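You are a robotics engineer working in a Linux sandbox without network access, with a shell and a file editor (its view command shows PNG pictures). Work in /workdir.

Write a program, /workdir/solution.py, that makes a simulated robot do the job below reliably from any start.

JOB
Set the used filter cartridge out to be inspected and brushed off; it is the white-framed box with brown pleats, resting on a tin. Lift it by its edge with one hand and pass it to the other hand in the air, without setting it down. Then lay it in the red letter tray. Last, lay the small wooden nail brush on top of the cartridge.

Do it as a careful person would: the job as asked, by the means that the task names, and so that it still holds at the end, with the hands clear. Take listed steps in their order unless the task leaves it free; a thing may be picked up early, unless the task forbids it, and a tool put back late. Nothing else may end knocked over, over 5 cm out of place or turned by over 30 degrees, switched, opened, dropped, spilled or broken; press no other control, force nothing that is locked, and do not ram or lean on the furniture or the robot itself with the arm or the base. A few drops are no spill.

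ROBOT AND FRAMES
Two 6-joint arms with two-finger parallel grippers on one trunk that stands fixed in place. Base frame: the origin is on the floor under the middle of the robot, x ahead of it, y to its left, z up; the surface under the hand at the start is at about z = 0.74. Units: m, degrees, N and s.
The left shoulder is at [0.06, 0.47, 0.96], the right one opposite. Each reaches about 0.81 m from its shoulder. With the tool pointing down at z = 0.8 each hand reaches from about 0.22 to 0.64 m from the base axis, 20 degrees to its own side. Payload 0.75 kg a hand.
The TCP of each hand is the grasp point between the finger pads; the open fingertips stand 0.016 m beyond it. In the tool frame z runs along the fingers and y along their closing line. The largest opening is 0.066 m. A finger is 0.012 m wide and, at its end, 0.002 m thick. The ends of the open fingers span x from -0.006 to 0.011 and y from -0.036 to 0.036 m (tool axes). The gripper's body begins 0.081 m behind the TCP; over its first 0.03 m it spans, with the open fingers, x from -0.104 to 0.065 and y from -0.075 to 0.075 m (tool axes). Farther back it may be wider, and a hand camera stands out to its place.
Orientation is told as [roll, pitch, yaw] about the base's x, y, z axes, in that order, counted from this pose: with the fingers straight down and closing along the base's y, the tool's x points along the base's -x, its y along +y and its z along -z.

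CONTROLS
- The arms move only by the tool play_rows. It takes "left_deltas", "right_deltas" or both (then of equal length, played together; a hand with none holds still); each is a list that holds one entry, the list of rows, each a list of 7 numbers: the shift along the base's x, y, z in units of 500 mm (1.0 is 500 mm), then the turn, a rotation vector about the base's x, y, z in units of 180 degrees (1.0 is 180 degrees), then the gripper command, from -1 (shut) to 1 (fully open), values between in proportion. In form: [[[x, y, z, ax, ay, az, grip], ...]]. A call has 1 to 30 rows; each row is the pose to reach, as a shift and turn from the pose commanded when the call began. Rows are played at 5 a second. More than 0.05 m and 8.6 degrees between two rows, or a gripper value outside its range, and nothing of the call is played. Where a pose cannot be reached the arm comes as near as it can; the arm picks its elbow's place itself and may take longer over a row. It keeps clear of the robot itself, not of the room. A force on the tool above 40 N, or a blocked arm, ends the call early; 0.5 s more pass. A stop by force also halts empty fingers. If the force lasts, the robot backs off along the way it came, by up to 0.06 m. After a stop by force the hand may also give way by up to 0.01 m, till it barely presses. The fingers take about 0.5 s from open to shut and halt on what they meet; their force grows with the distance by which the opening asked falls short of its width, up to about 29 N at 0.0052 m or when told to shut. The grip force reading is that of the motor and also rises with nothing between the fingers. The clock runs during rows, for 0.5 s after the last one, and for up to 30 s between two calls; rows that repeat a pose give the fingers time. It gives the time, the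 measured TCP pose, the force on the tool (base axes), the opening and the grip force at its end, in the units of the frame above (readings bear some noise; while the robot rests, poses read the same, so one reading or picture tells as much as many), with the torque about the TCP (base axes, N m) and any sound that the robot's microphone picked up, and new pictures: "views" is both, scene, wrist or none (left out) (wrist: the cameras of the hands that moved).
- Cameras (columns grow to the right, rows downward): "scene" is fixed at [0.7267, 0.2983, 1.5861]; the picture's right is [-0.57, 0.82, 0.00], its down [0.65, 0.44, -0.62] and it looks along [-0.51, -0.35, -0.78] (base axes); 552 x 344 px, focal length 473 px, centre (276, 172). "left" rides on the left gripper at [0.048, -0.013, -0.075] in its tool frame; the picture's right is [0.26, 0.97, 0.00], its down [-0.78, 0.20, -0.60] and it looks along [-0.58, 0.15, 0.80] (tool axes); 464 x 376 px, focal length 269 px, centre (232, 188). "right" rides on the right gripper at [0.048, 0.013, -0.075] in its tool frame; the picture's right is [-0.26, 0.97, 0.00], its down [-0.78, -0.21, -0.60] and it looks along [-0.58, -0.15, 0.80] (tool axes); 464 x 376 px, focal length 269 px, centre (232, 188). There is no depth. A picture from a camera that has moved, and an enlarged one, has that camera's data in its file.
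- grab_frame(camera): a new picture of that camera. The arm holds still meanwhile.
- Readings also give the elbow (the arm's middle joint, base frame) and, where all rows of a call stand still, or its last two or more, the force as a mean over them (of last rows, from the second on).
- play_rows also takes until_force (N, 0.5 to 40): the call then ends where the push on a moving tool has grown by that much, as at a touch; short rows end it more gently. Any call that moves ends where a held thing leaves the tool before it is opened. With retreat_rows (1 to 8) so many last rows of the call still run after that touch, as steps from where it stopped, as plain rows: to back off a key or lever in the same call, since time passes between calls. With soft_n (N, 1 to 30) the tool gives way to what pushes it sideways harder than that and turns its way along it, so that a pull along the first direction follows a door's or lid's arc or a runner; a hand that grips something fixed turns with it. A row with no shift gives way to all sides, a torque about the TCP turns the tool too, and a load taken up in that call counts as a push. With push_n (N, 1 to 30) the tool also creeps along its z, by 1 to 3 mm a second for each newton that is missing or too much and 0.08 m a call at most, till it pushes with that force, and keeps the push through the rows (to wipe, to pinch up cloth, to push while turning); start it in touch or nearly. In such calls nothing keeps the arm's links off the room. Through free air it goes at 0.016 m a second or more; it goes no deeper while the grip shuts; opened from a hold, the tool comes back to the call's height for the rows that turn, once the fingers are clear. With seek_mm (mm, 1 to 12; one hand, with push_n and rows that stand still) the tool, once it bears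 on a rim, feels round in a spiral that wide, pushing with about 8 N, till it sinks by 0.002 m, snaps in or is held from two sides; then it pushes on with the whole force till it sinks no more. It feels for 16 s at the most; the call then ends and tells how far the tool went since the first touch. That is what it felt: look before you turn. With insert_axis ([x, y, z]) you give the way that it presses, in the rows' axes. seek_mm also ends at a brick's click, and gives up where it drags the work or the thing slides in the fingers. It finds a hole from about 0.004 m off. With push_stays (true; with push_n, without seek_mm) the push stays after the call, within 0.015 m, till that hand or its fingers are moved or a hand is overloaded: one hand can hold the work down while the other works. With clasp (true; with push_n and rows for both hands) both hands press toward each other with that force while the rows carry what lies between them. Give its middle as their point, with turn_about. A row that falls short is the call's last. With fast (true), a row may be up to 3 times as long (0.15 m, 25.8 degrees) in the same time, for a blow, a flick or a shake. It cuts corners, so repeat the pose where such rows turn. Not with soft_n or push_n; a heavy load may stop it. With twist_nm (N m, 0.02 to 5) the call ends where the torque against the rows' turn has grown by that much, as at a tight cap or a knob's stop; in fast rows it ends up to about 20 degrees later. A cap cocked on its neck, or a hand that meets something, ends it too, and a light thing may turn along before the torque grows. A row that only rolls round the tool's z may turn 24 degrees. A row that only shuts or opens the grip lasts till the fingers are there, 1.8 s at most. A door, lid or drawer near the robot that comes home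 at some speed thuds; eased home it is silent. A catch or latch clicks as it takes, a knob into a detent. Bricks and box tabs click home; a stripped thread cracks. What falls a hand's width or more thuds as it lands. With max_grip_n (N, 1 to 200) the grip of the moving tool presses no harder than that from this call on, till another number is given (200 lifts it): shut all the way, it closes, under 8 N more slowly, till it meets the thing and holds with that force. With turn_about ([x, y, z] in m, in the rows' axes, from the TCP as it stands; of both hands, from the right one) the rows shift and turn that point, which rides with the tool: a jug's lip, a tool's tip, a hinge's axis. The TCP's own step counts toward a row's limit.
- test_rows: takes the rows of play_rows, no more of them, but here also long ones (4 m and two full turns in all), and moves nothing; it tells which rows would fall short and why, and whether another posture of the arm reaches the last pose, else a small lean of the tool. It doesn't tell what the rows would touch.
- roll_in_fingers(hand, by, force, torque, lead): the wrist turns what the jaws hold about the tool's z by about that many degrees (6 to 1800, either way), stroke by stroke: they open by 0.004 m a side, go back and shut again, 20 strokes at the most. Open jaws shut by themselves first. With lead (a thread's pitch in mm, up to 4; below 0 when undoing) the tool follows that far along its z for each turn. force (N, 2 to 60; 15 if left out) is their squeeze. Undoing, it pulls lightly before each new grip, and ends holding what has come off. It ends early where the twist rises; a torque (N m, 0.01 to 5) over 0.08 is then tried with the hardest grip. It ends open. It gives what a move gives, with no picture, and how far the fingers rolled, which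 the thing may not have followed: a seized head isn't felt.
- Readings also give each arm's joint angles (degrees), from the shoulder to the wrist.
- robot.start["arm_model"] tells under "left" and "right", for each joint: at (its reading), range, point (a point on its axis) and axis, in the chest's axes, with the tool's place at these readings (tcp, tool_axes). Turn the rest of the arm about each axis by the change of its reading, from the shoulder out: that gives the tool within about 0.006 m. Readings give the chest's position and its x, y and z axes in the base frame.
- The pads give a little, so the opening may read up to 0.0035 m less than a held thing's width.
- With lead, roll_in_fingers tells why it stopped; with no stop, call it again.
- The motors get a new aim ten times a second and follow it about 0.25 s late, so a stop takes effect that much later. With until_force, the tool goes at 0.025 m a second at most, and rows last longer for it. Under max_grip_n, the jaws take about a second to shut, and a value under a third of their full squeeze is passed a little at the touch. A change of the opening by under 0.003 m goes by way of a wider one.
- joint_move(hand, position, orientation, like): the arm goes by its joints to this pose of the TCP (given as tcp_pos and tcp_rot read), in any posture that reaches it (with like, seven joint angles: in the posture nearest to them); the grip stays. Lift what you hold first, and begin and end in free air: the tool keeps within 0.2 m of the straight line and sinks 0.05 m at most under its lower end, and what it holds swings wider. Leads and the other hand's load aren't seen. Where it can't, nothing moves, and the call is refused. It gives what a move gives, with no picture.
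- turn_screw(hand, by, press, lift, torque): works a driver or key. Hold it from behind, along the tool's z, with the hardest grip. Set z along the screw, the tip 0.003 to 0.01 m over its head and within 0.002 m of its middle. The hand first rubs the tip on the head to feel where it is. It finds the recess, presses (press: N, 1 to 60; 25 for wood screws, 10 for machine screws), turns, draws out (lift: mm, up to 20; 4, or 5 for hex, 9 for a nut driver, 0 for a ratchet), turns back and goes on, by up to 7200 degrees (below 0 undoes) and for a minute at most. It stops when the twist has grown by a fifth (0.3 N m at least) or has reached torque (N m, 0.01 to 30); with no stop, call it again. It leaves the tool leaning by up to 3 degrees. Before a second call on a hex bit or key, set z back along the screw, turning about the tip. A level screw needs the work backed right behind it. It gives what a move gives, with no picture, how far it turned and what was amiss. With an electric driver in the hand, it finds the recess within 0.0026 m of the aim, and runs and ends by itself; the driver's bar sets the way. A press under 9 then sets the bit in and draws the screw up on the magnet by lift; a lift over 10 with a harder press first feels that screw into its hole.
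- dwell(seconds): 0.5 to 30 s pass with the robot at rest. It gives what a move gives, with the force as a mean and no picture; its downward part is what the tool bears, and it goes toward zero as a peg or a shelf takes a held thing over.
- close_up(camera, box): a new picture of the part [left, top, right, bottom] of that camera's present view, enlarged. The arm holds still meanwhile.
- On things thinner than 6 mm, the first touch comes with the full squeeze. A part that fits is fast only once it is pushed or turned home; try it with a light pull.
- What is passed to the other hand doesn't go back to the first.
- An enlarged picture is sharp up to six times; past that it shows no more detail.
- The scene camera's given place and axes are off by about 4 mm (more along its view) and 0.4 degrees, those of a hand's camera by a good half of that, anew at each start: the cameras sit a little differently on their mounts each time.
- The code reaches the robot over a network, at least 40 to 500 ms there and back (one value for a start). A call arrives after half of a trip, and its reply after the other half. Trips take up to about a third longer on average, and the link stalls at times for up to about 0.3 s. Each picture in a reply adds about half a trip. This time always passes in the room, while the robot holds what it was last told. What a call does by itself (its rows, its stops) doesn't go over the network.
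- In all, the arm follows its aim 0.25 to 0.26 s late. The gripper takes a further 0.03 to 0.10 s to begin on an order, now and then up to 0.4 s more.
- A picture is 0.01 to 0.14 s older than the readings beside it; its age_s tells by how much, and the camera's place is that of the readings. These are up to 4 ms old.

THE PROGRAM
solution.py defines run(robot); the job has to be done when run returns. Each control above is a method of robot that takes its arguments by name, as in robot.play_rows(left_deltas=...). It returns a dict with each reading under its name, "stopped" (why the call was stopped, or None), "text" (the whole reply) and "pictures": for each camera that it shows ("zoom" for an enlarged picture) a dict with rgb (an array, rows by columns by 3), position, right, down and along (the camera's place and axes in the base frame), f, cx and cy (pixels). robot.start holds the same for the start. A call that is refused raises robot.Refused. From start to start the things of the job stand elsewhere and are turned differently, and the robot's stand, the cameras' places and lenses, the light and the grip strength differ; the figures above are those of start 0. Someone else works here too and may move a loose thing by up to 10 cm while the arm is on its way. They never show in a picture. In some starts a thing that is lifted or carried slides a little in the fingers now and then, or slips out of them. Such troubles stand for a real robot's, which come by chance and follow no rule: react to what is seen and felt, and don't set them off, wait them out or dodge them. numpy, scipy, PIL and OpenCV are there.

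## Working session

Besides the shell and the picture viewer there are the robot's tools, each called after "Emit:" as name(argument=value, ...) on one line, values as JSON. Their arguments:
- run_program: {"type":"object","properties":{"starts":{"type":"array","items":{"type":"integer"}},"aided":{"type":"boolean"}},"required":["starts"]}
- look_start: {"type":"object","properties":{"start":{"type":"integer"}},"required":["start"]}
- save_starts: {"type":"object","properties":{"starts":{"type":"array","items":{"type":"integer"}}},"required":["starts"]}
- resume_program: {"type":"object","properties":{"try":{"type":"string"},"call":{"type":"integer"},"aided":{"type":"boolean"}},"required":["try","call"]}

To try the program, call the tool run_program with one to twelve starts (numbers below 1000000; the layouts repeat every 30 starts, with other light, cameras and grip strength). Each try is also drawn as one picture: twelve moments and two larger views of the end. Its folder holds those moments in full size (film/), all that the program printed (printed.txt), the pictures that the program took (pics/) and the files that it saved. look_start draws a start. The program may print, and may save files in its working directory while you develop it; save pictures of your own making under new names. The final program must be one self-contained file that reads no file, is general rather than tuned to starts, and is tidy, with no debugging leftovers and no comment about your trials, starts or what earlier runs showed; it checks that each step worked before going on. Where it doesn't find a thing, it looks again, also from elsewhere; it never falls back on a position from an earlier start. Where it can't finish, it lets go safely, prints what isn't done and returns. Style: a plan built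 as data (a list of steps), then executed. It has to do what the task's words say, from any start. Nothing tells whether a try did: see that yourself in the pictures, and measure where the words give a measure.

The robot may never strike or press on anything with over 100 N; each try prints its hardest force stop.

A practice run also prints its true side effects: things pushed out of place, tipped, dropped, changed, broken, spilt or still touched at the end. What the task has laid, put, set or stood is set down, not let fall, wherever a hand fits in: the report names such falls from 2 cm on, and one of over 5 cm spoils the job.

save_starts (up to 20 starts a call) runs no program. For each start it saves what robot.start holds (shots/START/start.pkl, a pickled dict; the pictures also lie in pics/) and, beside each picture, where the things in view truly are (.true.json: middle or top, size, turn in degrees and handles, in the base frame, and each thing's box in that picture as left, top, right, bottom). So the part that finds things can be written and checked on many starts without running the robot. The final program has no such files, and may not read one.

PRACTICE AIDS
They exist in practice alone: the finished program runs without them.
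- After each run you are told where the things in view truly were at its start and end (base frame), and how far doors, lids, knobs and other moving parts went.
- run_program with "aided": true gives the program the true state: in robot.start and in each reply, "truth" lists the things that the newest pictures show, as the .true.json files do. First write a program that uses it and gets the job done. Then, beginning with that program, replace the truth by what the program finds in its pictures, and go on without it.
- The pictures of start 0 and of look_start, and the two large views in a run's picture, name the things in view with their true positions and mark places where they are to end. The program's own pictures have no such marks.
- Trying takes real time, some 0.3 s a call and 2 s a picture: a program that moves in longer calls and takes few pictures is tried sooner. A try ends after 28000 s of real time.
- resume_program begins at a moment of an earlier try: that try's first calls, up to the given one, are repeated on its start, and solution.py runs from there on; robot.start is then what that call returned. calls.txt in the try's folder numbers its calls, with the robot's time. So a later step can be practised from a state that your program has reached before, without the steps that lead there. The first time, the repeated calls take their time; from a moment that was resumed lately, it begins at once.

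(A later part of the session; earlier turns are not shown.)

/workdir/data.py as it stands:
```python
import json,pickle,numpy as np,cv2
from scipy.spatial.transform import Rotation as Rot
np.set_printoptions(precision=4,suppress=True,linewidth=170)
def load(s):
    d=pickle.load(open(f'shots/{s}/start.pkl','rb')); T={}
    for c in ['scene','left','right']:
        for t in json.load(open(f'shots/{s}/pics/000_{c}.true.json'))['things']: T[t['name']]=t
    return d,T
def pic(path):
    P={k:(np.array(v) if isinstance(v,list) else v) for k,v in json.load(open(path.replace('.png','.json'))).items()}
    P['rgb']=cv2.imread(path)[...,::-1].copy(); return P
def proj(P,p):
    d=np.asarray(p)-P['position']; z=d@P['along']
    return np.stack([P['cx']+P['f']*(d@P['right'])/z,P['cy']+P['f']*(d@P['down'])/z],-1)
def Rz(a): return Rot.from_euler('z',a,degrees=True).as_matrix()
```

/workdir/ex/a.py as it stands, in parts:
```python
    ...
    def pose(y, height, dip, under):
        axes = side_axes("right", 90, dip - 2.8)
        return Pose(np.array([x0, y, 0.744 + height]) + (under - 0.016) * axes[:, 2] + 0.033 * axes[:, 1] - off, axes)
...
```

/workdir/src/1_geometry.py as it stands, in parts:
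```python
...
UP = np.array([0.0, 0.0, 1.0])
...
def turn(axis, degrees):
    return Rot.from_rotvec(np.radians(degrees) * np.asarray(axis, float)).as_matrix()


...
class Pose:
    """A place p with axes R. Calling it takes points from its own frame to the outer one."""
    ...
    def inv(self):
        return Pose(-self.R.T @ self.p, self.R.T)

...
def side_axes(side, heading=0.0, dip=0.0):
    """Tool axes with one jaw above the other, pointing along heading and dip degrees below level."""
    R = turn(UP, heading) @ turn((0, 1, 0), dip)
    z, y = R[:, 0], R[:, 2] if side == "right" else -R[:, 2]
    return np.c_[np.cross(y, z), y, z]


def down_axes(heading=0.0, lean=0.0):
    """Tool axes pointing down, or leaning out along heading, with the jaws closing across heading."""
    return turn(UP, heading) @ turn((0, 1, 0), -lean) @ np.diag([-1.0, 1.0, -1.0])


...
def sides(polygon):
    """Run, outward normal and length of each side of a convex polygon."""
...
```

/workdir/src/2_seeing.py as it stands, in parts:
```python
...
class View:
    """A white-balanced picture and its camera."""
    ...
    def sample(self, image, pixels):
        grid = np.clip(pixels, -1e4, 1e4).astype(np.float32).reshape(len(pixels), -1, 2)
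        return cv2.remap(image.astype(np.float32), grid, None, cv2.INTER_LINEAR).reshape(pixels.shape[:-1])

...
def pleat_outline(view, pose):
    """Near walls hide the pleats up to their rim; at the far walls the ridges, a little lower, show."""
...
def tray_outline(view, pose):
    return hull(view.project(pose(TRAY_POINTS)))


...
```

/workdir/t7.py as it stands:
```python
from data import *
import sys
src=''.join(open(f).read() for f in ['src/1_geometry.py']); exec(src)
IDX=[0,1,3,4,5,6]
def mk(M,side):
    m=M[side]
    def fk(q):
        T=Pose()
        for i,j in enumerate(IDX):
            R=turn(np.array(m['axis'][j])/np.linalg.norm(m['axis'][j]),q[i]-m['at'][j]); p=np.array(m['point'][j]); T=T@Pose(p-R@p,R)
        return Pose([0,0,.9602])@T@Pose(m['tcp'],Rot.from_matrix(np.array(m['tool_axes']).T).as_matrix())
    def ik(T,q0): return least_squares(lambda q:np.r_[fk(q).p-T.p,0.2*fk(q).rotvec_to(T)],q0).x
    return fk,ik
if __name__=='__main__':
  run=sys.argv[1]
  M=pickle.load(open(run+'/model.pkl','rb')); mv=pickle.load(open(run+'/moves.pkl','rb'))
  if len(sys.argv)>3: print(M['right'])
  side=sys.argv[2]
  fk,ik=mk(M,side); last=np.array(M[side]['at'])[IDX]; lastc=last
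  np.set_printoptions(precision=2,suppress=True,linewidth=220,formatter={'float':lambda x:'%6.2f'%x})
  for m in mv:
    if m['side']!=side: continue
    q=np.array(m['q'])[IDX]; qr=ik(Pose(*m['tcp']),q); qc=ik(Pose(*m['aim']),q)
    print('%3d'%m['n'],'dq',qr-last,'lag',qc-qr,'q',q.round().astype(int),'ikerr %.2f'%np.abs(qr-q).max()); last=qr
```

View /workdir/v/a.png

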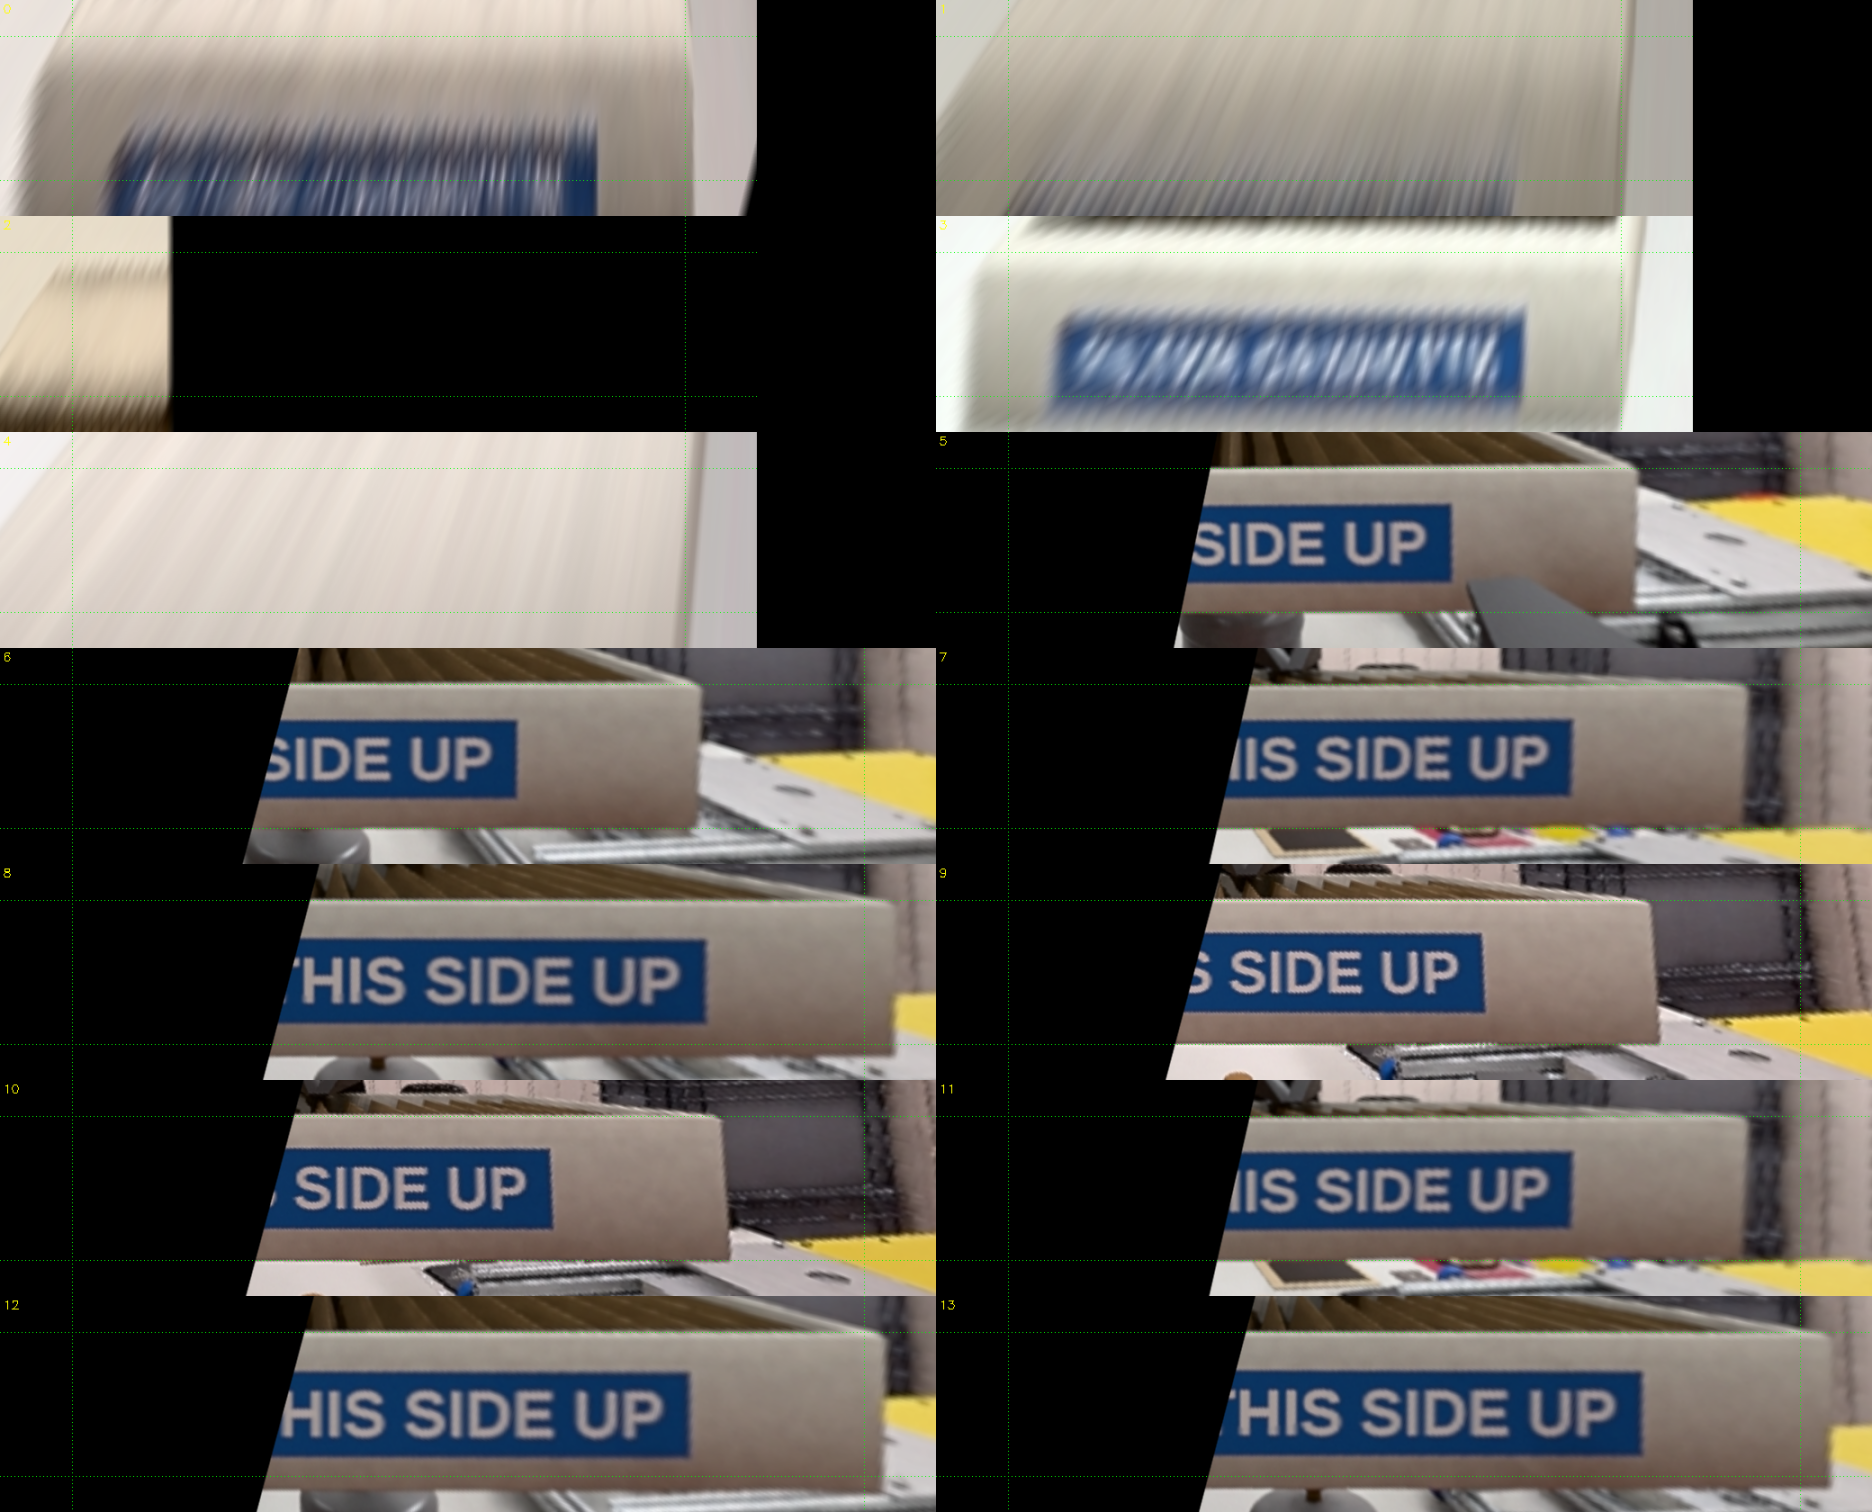

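```bash
cd /workdir && cat > t10.py <<'E'
from t7 import *
exec(open('src/2_seeing.py').read())
d,T=load(3); fk,ik=mk(d['arm_model'],'left'); v=View(d['pictures']['left'],'left')
tcp=Pose(d['left_tcp_pos'],Rot.from_euler('xyz',d['left_tcp_rot'],degrees=True).as_matrix()@down_axes()); cam=tcp.inv()@v.pose
def vis(poly):
    run,n,L=sides(poly); pts=np.concatenate([poly[k]+run[k]*np.linspace(0,1,max(2,int(L[k]/3)))[:,None] for k in range(len(poly))])
    return (v.sample(~v.hidden,pts)>.9).mean()
res=[]
for h in (-150,-135,-120,-105,-90):
 for dip in (45,55,65,75,90):
  for dist in (.42,.48):
   for ox,oy in ((0,.1),(0,.2),(0,.3),(.08,.2),(-.08,.2)):
    R=side_axes('left',h,dip); out=[]; qs=[]
    for c,yaw,L in (((.41,-.15),0,.17),((.46,-.2),0,.17),((.353,-.103),90,.22),((.48,.054),97,.22)):
        tray=Pose([*c,.74],turn(UP,yaw)); P=Pose(tray.p+.04*UP-R@cam(dist*np.array([ox,oy,1])/np.linalg.norm([ox,oy,1])),R); v.pose=P@cam
        o=[vis(tray_outline(v,tray))]
        for lift in (0,.11):
            t=np.degrees(np.arcsin(.093/L)); C=Pose([c[0],c[1]+.03,.744+.063+lift],turn((1,0,0),-t)@turn(UP,yaw)); o.append(vis(pleat_outline(v,C)))
        out.append(o); qs.append(np.linalg.norm(P([0,0,-.2])-[.06,.47,.96]))
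    out=np.array(out); w=tray.p-v.pose.p; w/=np.linalg.norm(w)
    res.append((out.mean(),h,dip,dist,ox,oy,out.min(0).round(2),np.round(qs,2),w.round(2),(P.p-tray.p).round(2)))
for r in [r for r in sorted(res,key=lambda r:-r[0]) if r[7].max()<.59][:30]: print('%.2f'%r[0],*r[1:])
E
python3 t10.py
```

```text
0.94 -90 55 0.48 -0.08 0.2 [0.78 1.   0.92] [0.45 0.5  0.41 0.31] [ 0.7  -0.27 -0.66] [-0.31  0.11  0.26]
0.93 -120 55 0.48 0 0.2 [0.67 1.   0.98] [0.43 0.49 0.37 0.36] [ 0.48 -0.53 -0.7 ] [-0.22  0.21  0.29]
0.93 -105 65 0.48 -0.08 0.2 [0.73 1.   0.94] [0.47 0.53 0.43 0.35] [ 0.63 -0.34 -0.7 ] [-0.28  0.14  0.28]
0.93 -90 45 0.48 0 0.2 [0.78 1.   0.98] [0.41 0.46 0.37 0.28] [ 0.68 -0.32 -0.66] [-0.3   0.12  0.27]
0.93 -90 65 0.48 -0.08 0.2 [0.72 1.   1.  ] [0.53 0.58 0.49 0.38] [ 0.7  -0.17 -0.7 ] [-0.31  0.07  0.28]
0.93 -105 55 0.48 0 0.2 [0.72 0.96 1.  ] [0.44 0.5  0.39 0.33] [ 0.6  -0.38 -0.7 ] [-0.27  0.15  0.29]
0.93 -120 45 0.48 -0.08 0.2 [0.89 1.   0.81] [0.36 0.42 0.29 0.34] [ 0.42 -0.67 -0.61] [-0.19  0.28  0.24]
0.92 -120 45 0.48 0 0.2 [0.68 1.   0.94] [0.38 0.45 0.32 0.35] [ 0.43 -0.62 -0.66] [-0.2   0.25  0.27]
0.92 -105 55 0.48 -0.08 0.2 [0.79 1.   0.9 ] [0.4  0.46 0.35 0.3 ] [ 0.6  -0.45 -0.66] [-0.27  0.18  0.26]
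0.92 -105 45 0.48 0 0.2 [0.72 1.   0.96] [0.37 0.43 0.32 0.29] [ 0.57 -0.49 -0.66] [-0.26  0.19  0.27]
0.92 -135 45 0.48 -0.08 0.2 [0.88 1.   0.8 ] [0.42 0.49 0.36 0.44] [ 0.23 -0.76 -0.61] [-0.12  0.32  0.24]
0.92 -90 55 0.48 0 0.2 [0.77 0.95 1.  ] [0.49 0.54 0.45 0.34] [ 0.68 -0.22 -0.7 ] [-0.3   0.08  0.29]
0.92 -135 45 0.48 0 0.2 [0.68 1.   0.93] [0.44 0.5  0.37 0.44] [ 0.25 -0.71 -0.66] [-0.13  0.29  0.27]
0.91 -120 65 0.48 0 0.2 [0.67 0.98 0.87] [0.48 0.53 0.42 0.38] [ 0.53 -0.43 -0.73] [-0.24  0.18  0.3 ]
0.91 -90 45 0.48 -0.08 0.2 [0.85 1.   0.83] [0.38 0.43 0.33 0.24] [ 0.7  -0.37 -0.61] [-0.31  0.14  0.24]
0.91 -105 45 0.48 -0.08 0.2 [0.84 1.   0.83] [0.34 0.4  0.28 0.26] [ 0.58 -0.54 -0.61] [-0.26  0.22  0.24]
0.91 -120 55 0.48 0 0.1 [0.7  0.99 0.93] [0.45 0.51 0.4  0.4 ] [ 0.4  -0.54 -0.74] [-0.18  0.22  0.31]
0.91 -120 55 0.48 -0.08 0.2 [0.78 1.   0.85] [0.4  0.46 0.34 0.34] [ 0.47 -0.59 -0.66] [-0.21  0.24  0.26]
0.91 -105 55 0.48 0 0.1 [0.67 0.92 0.96] [0.45 0.51 0.4  0.36] [ 0.52 -0.42 -0.74] [-0.23  0.17  0.31]
0.91 -90 55 0.48 0 0.1 [0.73 0.93 0.97] [0.48 0.54 0.44 0.36] [ 0.61 -0.27 -0.74] [-0.27  0.1   0.31]
0.91 -150 45 0.48 -0.08 0.2 [0.87 1.   0.73] [0.52 0.58 0.45 0.54] [ 0.03 -0.79 -0.61] [-0.03  0.34  0.24]
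0.90 -105 65 0.48 0 0.2 [0.67 0.93 0.95] [0.51 0.56 0.46 0.38] [ 0.63 -0.28 -0.73] [-0.28  0.11  0.3 ]
0.90 -120 45 0.48 0 0.1 [0.72 1.   0.86] [0.41 0.47 0.35 0.4 ] [ 0.34 -0.64 -0.69] [-0.16  0.26  0.29]
0.90 -120 65 0.48 0 0.1 [0.68 0.9  1.  ] [0.5  0.56 0.45 0.42] [ 0.46 -0.43 -0.78] [-0.2   0.18  0.32]
0.90 -105 65 0.48 0 0.1 [0.66 0.89 1.  ] [0.52 0.58 0.47 0.41] [ 0.55 -0.3  -0.78] [-0.24  0.12  0.32]
0.90 -120 65 0.48 -0.08 0.2 [0.71 1.   0.84] [0.44 0.5  0.39 0.36] [ 0.52 -0.49 -0.7 ] [-0.23  0.21  0.28]
0.90 -135 55 0.48 -0.08 0.2 [0.83 1.   0.75] [0.43 0.5  0.37 0.42] [ 0.3  -0.69 -0.66] [-0.14  0.29  0.26]
0.90 -90 45 0.48 0 0.1 [0.76 0.98 0.89] [0.4  0.45 0.35 0.29] [ 0.62 -0.38 -0.69] [-0.27  0.15  0.29]
0.90 -135 55 0.48 0 0.2 [0.69 0.95 0.88] [0.45 0.51 0.39 0.42] [ 0.33 -0.63 -0.7 ] [-0.16  0.26  0.29]
0.90 -105 45 0.48 0 0.1 [0.71 0.98 0.88] [0.38 0.44 0.33 0.32] [ 0.5  -0.53 -0.69] [-0.22  0.21  0.29]
```

```bash
cd /workdir && ls && cat build.py && cat src/1_geometry.py && cat src/2_seeing.py
```

```text
build.py
data.py
dev
ex
kin.py
mont.py
ov.py
pics
rel.py
runs
shots
solution.py
src
start0
t1.py
t10.py
t2.py
t3.py
t4.py
t5.py
t6.py
t7.py
t8.py
t9.py
tab.py
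v
import sys,glob,re
src=''.join(open(f).read() for f in sorted(glob.glob('src/[0-9]_*.py')))
if len(sys.argv)>1 and sys.argv[1]=='final':
    src=''.join(l for l in src.splitlines(True) if not l.rstrip().endswith('# dbg'))
else: src+=open('src/dbg.py').read()
compile(src,'solution.py','exec')
open('solution.py','w').write(src)
"""Pass the filter cartridge from the left hand to the right, lay it in the tray, and lay the brush on it.

The arms are soft and their readings are a few degrees off, so each grasp and each set-down is
steered by what a hand camera sees just before it.
"""
from collections import namedtuple

import cv2
import numpy as np
from scipy.optimize import least_squares
from scipy.spatial.transform import Rotation as Rot

UP = np.array([0.0, 0.0, 1.0])
TABLE_Z = 0.74
WORK_AREA = (0.1, 0.85, -0.7, 0.7)

# Sizes of the things. Each one's x axis runs along its length.
TIN_HEIGHT = 0.11
CARTRIDGE_HALF = np.array([0.110, 0.085, 0.020])
TRAY_HALF = np.array([0.1725, 0.1275])
TRAY_HEIGHT = 0.065
TRAY_FLOOR = 0.004
TRAY_WALL = 0.005
BRUSH_HALF = np.array([0.0475, 0.018, 0.017])

FINGER_TIP = 0.016
FULL_OPENING = 0.066
GRIP_DEPTH = 0.038


class Failed(Exception):
    """A step could not be done."""


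# ---------------------------------------------------------------- geometry

def turn(axis, degrees):
    return Rot.from_rotvec(np.radians(degrees) * np.asarray(axis, float)).as_matrix()


def wrapped(angle, period):
    return (angle + period / 2) % period - period / 2


class Pose:
    """A place p with axes R. Calling it takes points from its own frame to the outer one."""

    def __init__(self, p=(0, 0, 0), R=np.eye(3)):
        self.p, self.R = np.array(p, float), np.array(R, float)

    def __matmul__(self, other):
        return Pose(self.p + self.R @ other.p, self.R @ other.R)

    def __call__(self, points):
        return np.asarray(points, float) @ self.R.T + self.p

    def inv(self):
        return Pose(-self.R.T @ self.p, self.R.T)

    def moved(self, shift, rotvec=(0, 0, 0)):
        return Pose(self.p + shift, Rot.from_rotvec(rotvec).as_matrix() @ self.R)

    def rotvec_to(self, other):
        return Rot.from_matrix(other.R @ self.R.T).as_rotvec()

    def yaw(self):
        return np.degrees(np.arctan2(self.R[1, 0], self.R[0, 0]))

    def tilt(self):
        return np.degrees(np.arccos(np.clip(self.R[2, 2], -1, 1)))

    def levelled(self, z):
        return Pose([*self.p[:2], z], turn(UP, self.yaw()))


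def side_axes(side, heading=0.0, dip=0.0):
    """Tool axes with one jaw above the other, pointing along heading and dip degrees below level."""
    R = turn(UP, heading) @ turn((0, 1, 0), dip)
    z, y = R[:, 0], R[:, 2] if side == "right" else -R[:, 2]
    return np.c_[np.cross(y, z), y, z]


def down_axes(heading=0.0, lean=0.0):
    """Tool axes pointing down, or leaning out along heading, with the jaws closing across heading."""
    return turn(UP, heading) @ turn((0, 1, 0), -lean) @ np.diag([-1.0, 1.0, -1.0])


Edge = namedtuple("Edge", "frame depth half_length")


def edge_towards(cartridge, heading):
    """The side met along heading. Its frame is at the middle of that face, x inwards and z up."""
    way = turn(UP, heading)[:, 0]
    k = max(range(4), key=lambda k: (cartridge.R @ turn(UP, 90 * k))[:, 0] @ way)
    half_depth, half_length = CARTRIDGE_HALF[k % 2], CARTRIDGE_HALF[1 - k % 2]
    return Edge(Pose(R=turn(UP, 90 * k)) @ Pose([-half_depth, 0, 0]), 2 * half_depth, half_length)


def jaws_at(side, depth, above=0.0):
    """The tool in an edge's frame, with its fingertips `depth` past the face."""
    return Pose([depth - FINGER_TIP, 0, above], side_axes(side))


def rounded(a, b, radius, z):
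    return np.array([(sx * (a - radius + radius * np.cos(t)), sy * (b - radius + radius * np.sin(t)), z)
                     for sx in (-1, 1) for sy in (-1, 1) for t in np.radians([0, 30, 60, 90])])


def hull(points):
    points = np.asarray(points, float)
    return points[cv2.convexHull(points.astype(np.float32), returnPoints=False).ravel()]


def sides(polygon):
    """Run, outward normal and length of each side of a convex polygon."""
    run = np.roll(polygon, -1, axis=0) - polygon
    length = np.maximum(np.linalg.norm(run, axis=1), 1e-9)
    normal = np.c_[run[:, 1], -run[:, 0]] / length[:, None]
    normal *= np.sign(np.sum(normal * (polygon - polygon.mean(axis=0)), axis=1))[:, None]
    return run, normal, length


def outside_by(polygon, points):
    normal = sides(polygon)[1]
    return (points @ normal.T - np.sum(normal * polygon, axis=1)).max(axis=1)


# ---------------------------------------------------------------- seeing

# Where the open fingers stand in the left hand's picture; the right hand's is its mirror image.
OPEN_FINGERS = ([(-5, 98), (151, 95), (153, 137), (20, 380), (-5, 380)],
                [(318, 141), (470, 202), (470, 380), (336, 380), (301, 170)])
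TRAY_POINTS = np.r_[rounded(*TRAY_HALF, 0.012, TRAY_HEIGHT), rounded(*(TRAY_HALF - 0.003), 0.012, 0.0)]
WOOD_POINTS = np.concatenate([rounded(*(BRUSH_HALF[:2] - inset), 0.012 - inset, z)
                              for inset, z in ((0.002, 0.001), (0.0, 0.004), (0.0, 0.014), (0.002, 0.017))])
BORDER_STEP = 2.0


class View:
    """A white-balanced picture and its camera."""

    def __init__(self, picture, fingers_of=None):
        axes = np.array([picture["right"], picture["down"], picture["along"]], float).T
        self.pose = Pose(picture["position"], Rot.from_matrix(axes).as_matrix())
        self.f = picture["f"]
        self.centre = np.array([picture["cx"], picture["cy"]]) - 0.5
        smooth = cv2.GaussianBlur(np.asarray(picture["rgb"], np.float32) / 255, (0, 0), 0.7)
        self.picture, self.marks = picture, []  # dbg
        self.grey = smooth.mean(axis=2)
        self.white = float(np.percentile(self.grey, 95))
        low, high = smooth.min(axis=2), smooth.max(axis=2)
        pale = (self.grey > np.percentile(self.grey, 60)) & (low > 0.7 * high) & (high < 0.98)
        cast = np.median(smooth[pale], axis=0) if pale.sum() > 500 else np.ones(3, np.float32)
        self.colour = smooth * (cast.mean() / cast)
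        hue, self.sat, val = cv2.split(cv2.cvtColor(self.colour, cv2.COLOR_RGB2HSV))
        self.hue, self.val = wrapped(hue, 360), val / max(self.white, 0.05)
        self.hidden = np.zeros(self.grey.shape, bool)
        for finger in OPEN_FINGERS if fingers_of else ():
            self.hidden |= self.fill(np.array(finger))
        if fingers_of == "right":
            self.hidden = self.hidden[:, ::-1]

    def project(self, points):
        q = self.pose.inv()(points)
        return self.centre + self.f * q[..., :2] / np.maximum(q[..., 2:], 1e-3)

    def on_plane(self, pixels, z):
        rays = np.c_[(pixels - self.centre) / self.f, np.ones(len(pixels))] @ self.pose.R.T
        return self.pose.p + rays * (z - self.pose.p[2]) / np.minimum(rays[:, 2:], -1e-3)

    def pixels_per_metre(self, point):
        return self.f / np.linalg.norm(point - self.pose.p)

    def sample(self, image, pixels):
        grid = np.clip(pixels, -1e4, 1e4).astype(np.float32).reshape(len(pixels), -1, 2)
        return cv2.remap(image.astype(np.float32), grid, None, cv2.INTER_LINEAR).reshape(pixels.shape[:-1])

    def fill(self, polygon):
        mask = np.zeros(self.grey.shape, np.uint8)
        cv2.fillConvexPoly(mask, np.round(np.clip(polygon, -1e4, 1e4)).astype(np.int32), 1)
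        return mask > 0

    def hue_within(self, low, high):
        return (self.hue > low) & (self.hue < high) & ~self.hidden

    def pleats(self):
        return self.hue_within(28, 58) & (self.sat > 0.3) & (self.val < 0.62) & (self.sat * self.val > 0.05)

    def red(self):
        return self.hue_within(-20, 15) & (self.sat > 0.35) & (self.val > 0.15)

    def wood(self, least_value):
        return self.hue_within(22, 56) & (self.sat > 0.25) & (self.sat < 0.8) & (self.val > least_value)


def blobs(mask, least):
    count, labels, stats, _ = cv2.connectedComponentsWithStats(mask.astype(np.uint8), connectivity=4)
    return [labels == k for k in range(1, count) if stats[k, cv2.CC_STAT_AREA] >= least]


def opened(mask):
    return cv2.morphologyEx(mask.astype(np.uint8), cv2.MORPH_OPEN, np.ones((3, 3), np.uint8)) > 0


def grown(mask, by):
    return cv2.distanceTransform((~mask).astype(np.uint8), cv2.DIST_L2, 3) <= by


def pixels_of(mask):
    return np.argwhere(mask)[:, ::-1].astype(float)


def border(view, region, beyond):
    """Points on the region's convex outline that have pixels of the mask `beyond` just outside them."""
    corners = hull(pixels_of(region))
    polygon = hull(np.concatenate([corners + shift for shift in ((0.25, 0), (-0.25, 0), (0, 0.25), (0, -0.25))]))
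    run, normal, length = sides(polygon)
    ends = np.cumsum(length)
    at = np.arange(0, ends[-1], BORDER_STEP)
    k = np.searchsorted(ends, at, side="right")
    points = polygon[k] + run[k] * (1 - (ends[k] - at) / length[k])[:, None]
    clear = np.max([view.sample(beyond, points + out * normal[k]) for out in (1.5, 2.5, 3.5)], axis=0) > 0.5
    return points[clear & (view.sample(~view.hidden, points + 3 * normal[k]) > 0.9)]


def fit_outline(view, points, outline, prior, shift_sd, turn_sd, start=None, pivot=Pose()):
    """The pose whose outline runs through the points, and the share of that outline which they cover.

    The sds say how far it may be from the prior, in the axes of `pivot` on the thing.
    """
    if len(points) < 15:
        return None, 0.0
    sd = np.r_[np.broadcast_to(shift_sd, 3), np.radians(np.broadcast_to(turn_sd, 3))]
    base, back = prior @ pivot, pivot.inv()

    def pose_of(x):
        return base @ Pose().moved(x[:3] * sd[:3], x[3:] * sd[3:]) @ back

    def residual(x, scale):
        off = outside_by(outline(view, pose_of(x)), points) / scale
        return np.r_[0.5 * scale * np.sign(off) * np.sqrt(np.log1p(off ** 2)), x]

    x = np.r_[base.R.T @ ((start or prior).p - prior.p), 0, 0, 0] / sd
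    for scale in (10.0, 3.0, 1.0):
        x = least_squares(residual, x, args=(scale,), max_nfev=20, ftol=1e-5).x
    polygon = outline(view, pose_of(x))
    on_it = np.abs(outside_by(polygon, points)) < 2.0
    view.marks.append((points, polygon))  # dbg
    return pose_of(x), BORDER_STEP * on_it.sum() / sides(polygon)[2].sum()


def best_of(fits):
    return max(fits, key=lambda fit: fit[1], default=(None, 0.0))


def search_plane(view, mask, z, half, band):
    """The level rectangle at height z with most of the mask in it and least in a band round it."""
    cell = 0.005
    xs, ys = np.arange(*WORK_AREA[:2], cell), np.arange(*WORK_AREA[2:], cell)
    grid = np.stack([*np.meshgrid(xs, ys, indexing="ij"), np.full((len(xs), len(ys)), z)], -1)
    plan = view.sample(mask, view.project(grid))
    n = int((np.hypot(*half) + 1.5 * band) / cell)
    offsets = cell * np.stack(np.meshgrid(*[np.arange(-n, n + 1)] * 2, indexing="ij"), -1)
    fits = []
    for yaw in range(-90, 90, 5):
        beyond = (np.abs(offsets @ turn(UP, yaw)[:2, :2]) - half).max(axis=-1)
        inner, ring = beyond < 0, (beyond > cell) & (beyond < band)
        kernel = (inner / inner.sum() - ring / ring.sum()).astype(np.float32)
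        match = cv2.filter2D(plan, -1, kernel, borderType=cv2.BORDER_CONSTANT)
        k = np.unravel_index(match.argmax(), match.shape)
        fits.append((Pose(grid[k], turn(UP, yaw)), match[k]))
    return best_of(fits)


def pleat_outline(view, pose):
    """Near walls hide the pleats up to their rim; at the far walls the ridges, a little lower, show."""
    x, y, _ = pose.inv()(view.pose.p)
    corners = np.array([[-1, -1, 1], [1, -1, 1], [1, 1, 1], [-1, 1, 1]])
    rim, ridges = np.array([0.107, 0.082, 0.020]), np.array([0.105, 0.082, 0.0175])
    size = np.where(np.array([y < -rim[1], x > rim[0], y > rim[1], x < -rim[0]])[:, None], rim, ridges)
    starts, ends = (np.c_[view.project(pose(c * size)), np.ones(4)] for c in (corners, np.roll(corners, -1, axis=0)))
    lines = np.cross(starts, ends)
    meet = np.cross(lines, np.roll(lines, 1, axis=0))
    return meet[:, :2] / np.where(np.abs(meet[:, 2:]) < 1e-9, 1e-9, meet[:, 2:])


def fit_cartridge(view, prior, reach, shift_sd, turn_sd, pivot=None):
    """The cartridge within `reach` of the prior, from the outline of its pleats."""
    expected = pleat_outline(view, prior)
    shown = view.fill(expected) & ~view.hidden
    scale = view.pixels_per_metre(prior.p)
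    fits = []
    for blob in blobs(opened(view.pleats()), max(30, 0.2 * shown.sum())):
        middle = pixels_of(blob).mean(axis=0)
        shade = np.median(view.grey[blob])
        frame, fringe = (view.grey > 1.25 * shade + 0.04) & (view.sat < 0.33), grown(blob, 4)
        if outside_by(expected, middle[None])[0] > reach * scale or not (fringe & frame).any():
            continue
        dark = (view.grey > 0.7 * shade) & (view.grey < (shade + np.median(view.grey[fringe & frame])) / 2)
        region = blob | (fringe & dark & view.hue_within(25, 65) & (view.sat > 0.45 * np.median(view.sat[blob])))
        start = prior
        if pivot is None and shown.any():
            start = prior.moved(view.pose.R[:, :2] @ (middle - pixels_of(shown).mean(axis=0)) / scale)
        fits.append(fit_outline(view, border(view, region, frame), pleat_outline, prior, shift_sd, turn_sd,
                                start, pivot or Pose()))
    return best_of(fits)


def find_cartridge(view, base_z, loose):
    """The cartridge lying level on something at base_z. `loose` is for a camera of uncertain pose."""
    pose, match = search_plane(view, view.pleats(), base_z + 0.038, CARTRIDGE_HALF[:2] - 0.003, 0.03)
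    if match < 0.3:
        return None, 0.0
    prior = pose.levelled(base_z + CARTRIDGE_HALF[2])
    return fit_cartridge(view, prior, 0.02, *(((0.04, 0.04, 0.02), (5, 5, 10)) if loose else
                                              ((0.03, 0.03, 0.002), (0.3, 0.3, 10))))


def tray_outline(view, pose):
    return hull(view.project(pose(TRAY_POINTS)))


def fit_tray(view, prior, reach, shift_sd, turn_sd):
    red = view.red()
    expected = view.fill(tray_outline(view, prior))
    near = grown(expected, reach * view.pixels_per_metre(prior.p))
    parts = [blob for blob in blobs(red, max(30, 0.005 * expected.sum())) if near[blob].mean() > 0.8]
    if not parts:
        return None, 0.0
    region = np.any(parts, axis=0)
    points = border(view, region, ~red)
    if len(points):
        points = points[view.sample(grown(region, 2), points) > 0.5]
    return fit_outline(view, points, tray_outline, prior, shift_sd, turn_sd)


def find_tray(view, loose):
    pose, match = search_plane(view, view.red(), TABLE_Z + TRAY_HEIGHT / 2, TRAY_HALF + 0.012, 0.04)
    if match < 0.2:
        return None, 0.0
    return fit_tray(view, pose.levelled(TABLE_Z), 0.06, *(((0.05, 0.05, 0.02), (5, 5, 15)) if loose else
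                                                          ((0.05, 0.05, 0.002), (0.3, 0.3, 15))))


def wood_outline(view, pose):
    return hull(view.project(pose(WOOD_POINTS)))


def find_brush(view, base_z, loose, least_value=0.35):
    """The brush standing on something at base_z, from the outline of its wooden back."""
    wood = view.wood(least_value)
    fits = []
    for blob in blobs(opened(wood), 40):
        spots = view.on_plane(hull(pixels_of(blob)), base_z + 0.028)[:, :2]
        middle, size, angle = cv2.minAreaRect(spots.astype(np.float32))
        within = WORK_AREA[0] < middle[0] < WORK_AREA[1] and WORK_AREA[2] < middle[1] < WORK_AREA[3]
        if not (within and 0.055 < max(size) < 0.15 and 0.012 < min(size) < 0.075):
            continue
        prior = Pose([*middle, base_z + BRUSH_HALF[2]], turn(UP, angle + (90 if size[1] > size[0] else 0)))
        points = border(view, blob, ~wood & ~view.red())
        sds = ((0.03, 0.03, 0.015), (3, 3, 15)) if loose else ((0.02, 0.02, 0.002), (0.5, 0.5, 15))
        pose, share = fit_outline(view, points, wood_outline, prior, *sds)
        if pose and abs(pose.p[2] - prior.p[2]) < 0.035:
            fits.append((pose, share))
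    return best_of(fits)


def face_lines(view, face, half_length, reach):
    """The lower and upper edge of a side face as two picture points each, and how clear they are.

    The picture is unrolled onto the face. The edges are two long lines, the cartridge's thickness
    apart, with nothing between them but the pale frame and its label.
    """
    dz = 0.0004
    ts, zs = np.arange(0.008 - half_length, half_length - 0.008, 0.001), np.arange(-0.024 - reach, 0.024 + reach, dz)
    t, z = np.meshgrid(ts, zs)
    pixels = view.project(face(np.stack([0 * t, t, z], -1)))
    skip = view.hidden
    blue = blobs(opened((np.abs(view.hue + 150) < 30) & (view.sat > 0.45) & (view.val > 0.08)), 600)
    if blue:
        skip = skip | grown(view.fill(hull(pixels_of(max(blue, key=np.sum)))), 3)
    usable = cv2.erode((view.sample(~skip, pixels) > 0.99).astype(np.uint8), np.ones((5, 5), np.uint8), borderValue=0)
    if usable.any(axis=0).sum() < 30:
        return None, 0.0
    shades = cv2.blur(np.stack([view.sample(np.log(view.colour[..., c] + 0.03), pixels) for c in range(3)], -1), (5, 1))
    shades += 1.5 * (shades - shades.mean(axis=2, keepdims=True))
    step = np.linalg.norm(np.roll(shades, 2, axis=0) - np.roll(shades, -2, axis=0), axis=2)
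    crest = step / (cv2.dilate(step, np.ones((7, 1), np.uint8)) + 1e-6)
    evidence = np.clip((step - 0.04) / 0.12, 0, 1) * crest ** 2 * usable

    span = ts[usable.any(axis=0)][[0, -1]]
    slopes = np.arange(-0.2, 0.2, 0.005)
    columns = np.indices(t.shape, np.float32)[1]
    rows = [((z + slope * (t - span.mean()) - zs[0]) / dz).astype(np.float32) for slope in slopes]

    def summed(image):
        return np.array([cv2.remap(image.astype(np.float32), columns, r, cv2.INTER_LINEAR).sum(axis=1) for r in rows])

    count = summed(usable)
    score = summed(evidence) / (count + 15)
    pale = (summed(view.sample((view.sat < 0.3) & (view.val > 0.12), pixels) * usable) + 1) / (count + 1)
    peaks = np.argwhere((score == cv2.dilate(score, np.ones((5, 7), np.uint8))) & (score > 0.25))
    lines = sorted(map(tuple, peaks), key=lambda line: -score[line])[:25]
    pairs = []
    for low in lines:
        for high in lines:
            if 0.03 < (high[1] - low[1]) * dz < 0.053 and abs(slopes[high[0]] - slopes[low[0]]) < 0.07:
                between = np.arange(low[1] + 6, high[1] - 6)
                fan = np.round(np.interp(between, (low[1], high[1]), (low[0], high[0]))).astype(int)
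                plain = (1 - score[fan, between].max()) * pale[fan, between].mean()
                pairs.append(((low, high), np.sqrt(score[low] * score[high]) * plain))
    pair, merit = best_of(pairs)
    if pair is None:
        return None, 0.0
    return [view.project(face(np.c_[[0, 0], span, zs[k] + slopes[i] * (span - span.mean())])) for i, k in pair], merit


def fit_face(view, face, half_length, reach, yaw_sd):
    """A side face's distance, height, roll and yaw from its two long edges, or None."""
    lines, merit = face_lines(view, face, half_length, reach)
    view.merit, view.lines = merit, lines  # dbg
    if merit < 0.2:
        return None
    sd = np.array([0.02, 0.03, 0.15, np.radians(yaw_sd)])

    def pose_of(x):
        out, up, roll, yaw = x * sd
        return face @ Pose().moved([out, 0, up], [roll, 0, yaw])

    def residual(x):
        pose, off = pose_of(x), []
        rim = 0.003 if pose.inv()(view.pose.p)[2] > CARTRIDGE_HALF[2] else 0.0
        for points, inset, z in zip(lines, (0.0, rim), (-CARTRIDGE_HALF[2], CARTRIDGE_HALF[2])):
            a, b = view.project(pose([[inset, -0.04, z], [inset, 0.04, z]]))
            off += list((points - a) @ [a[1] - b[1], b[0] - a[0]] / np.linalg.norm(b - a))
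        return np.r_[off, x]

    return pose_of(least_squares(residual, np.zeros(4)).x)
```

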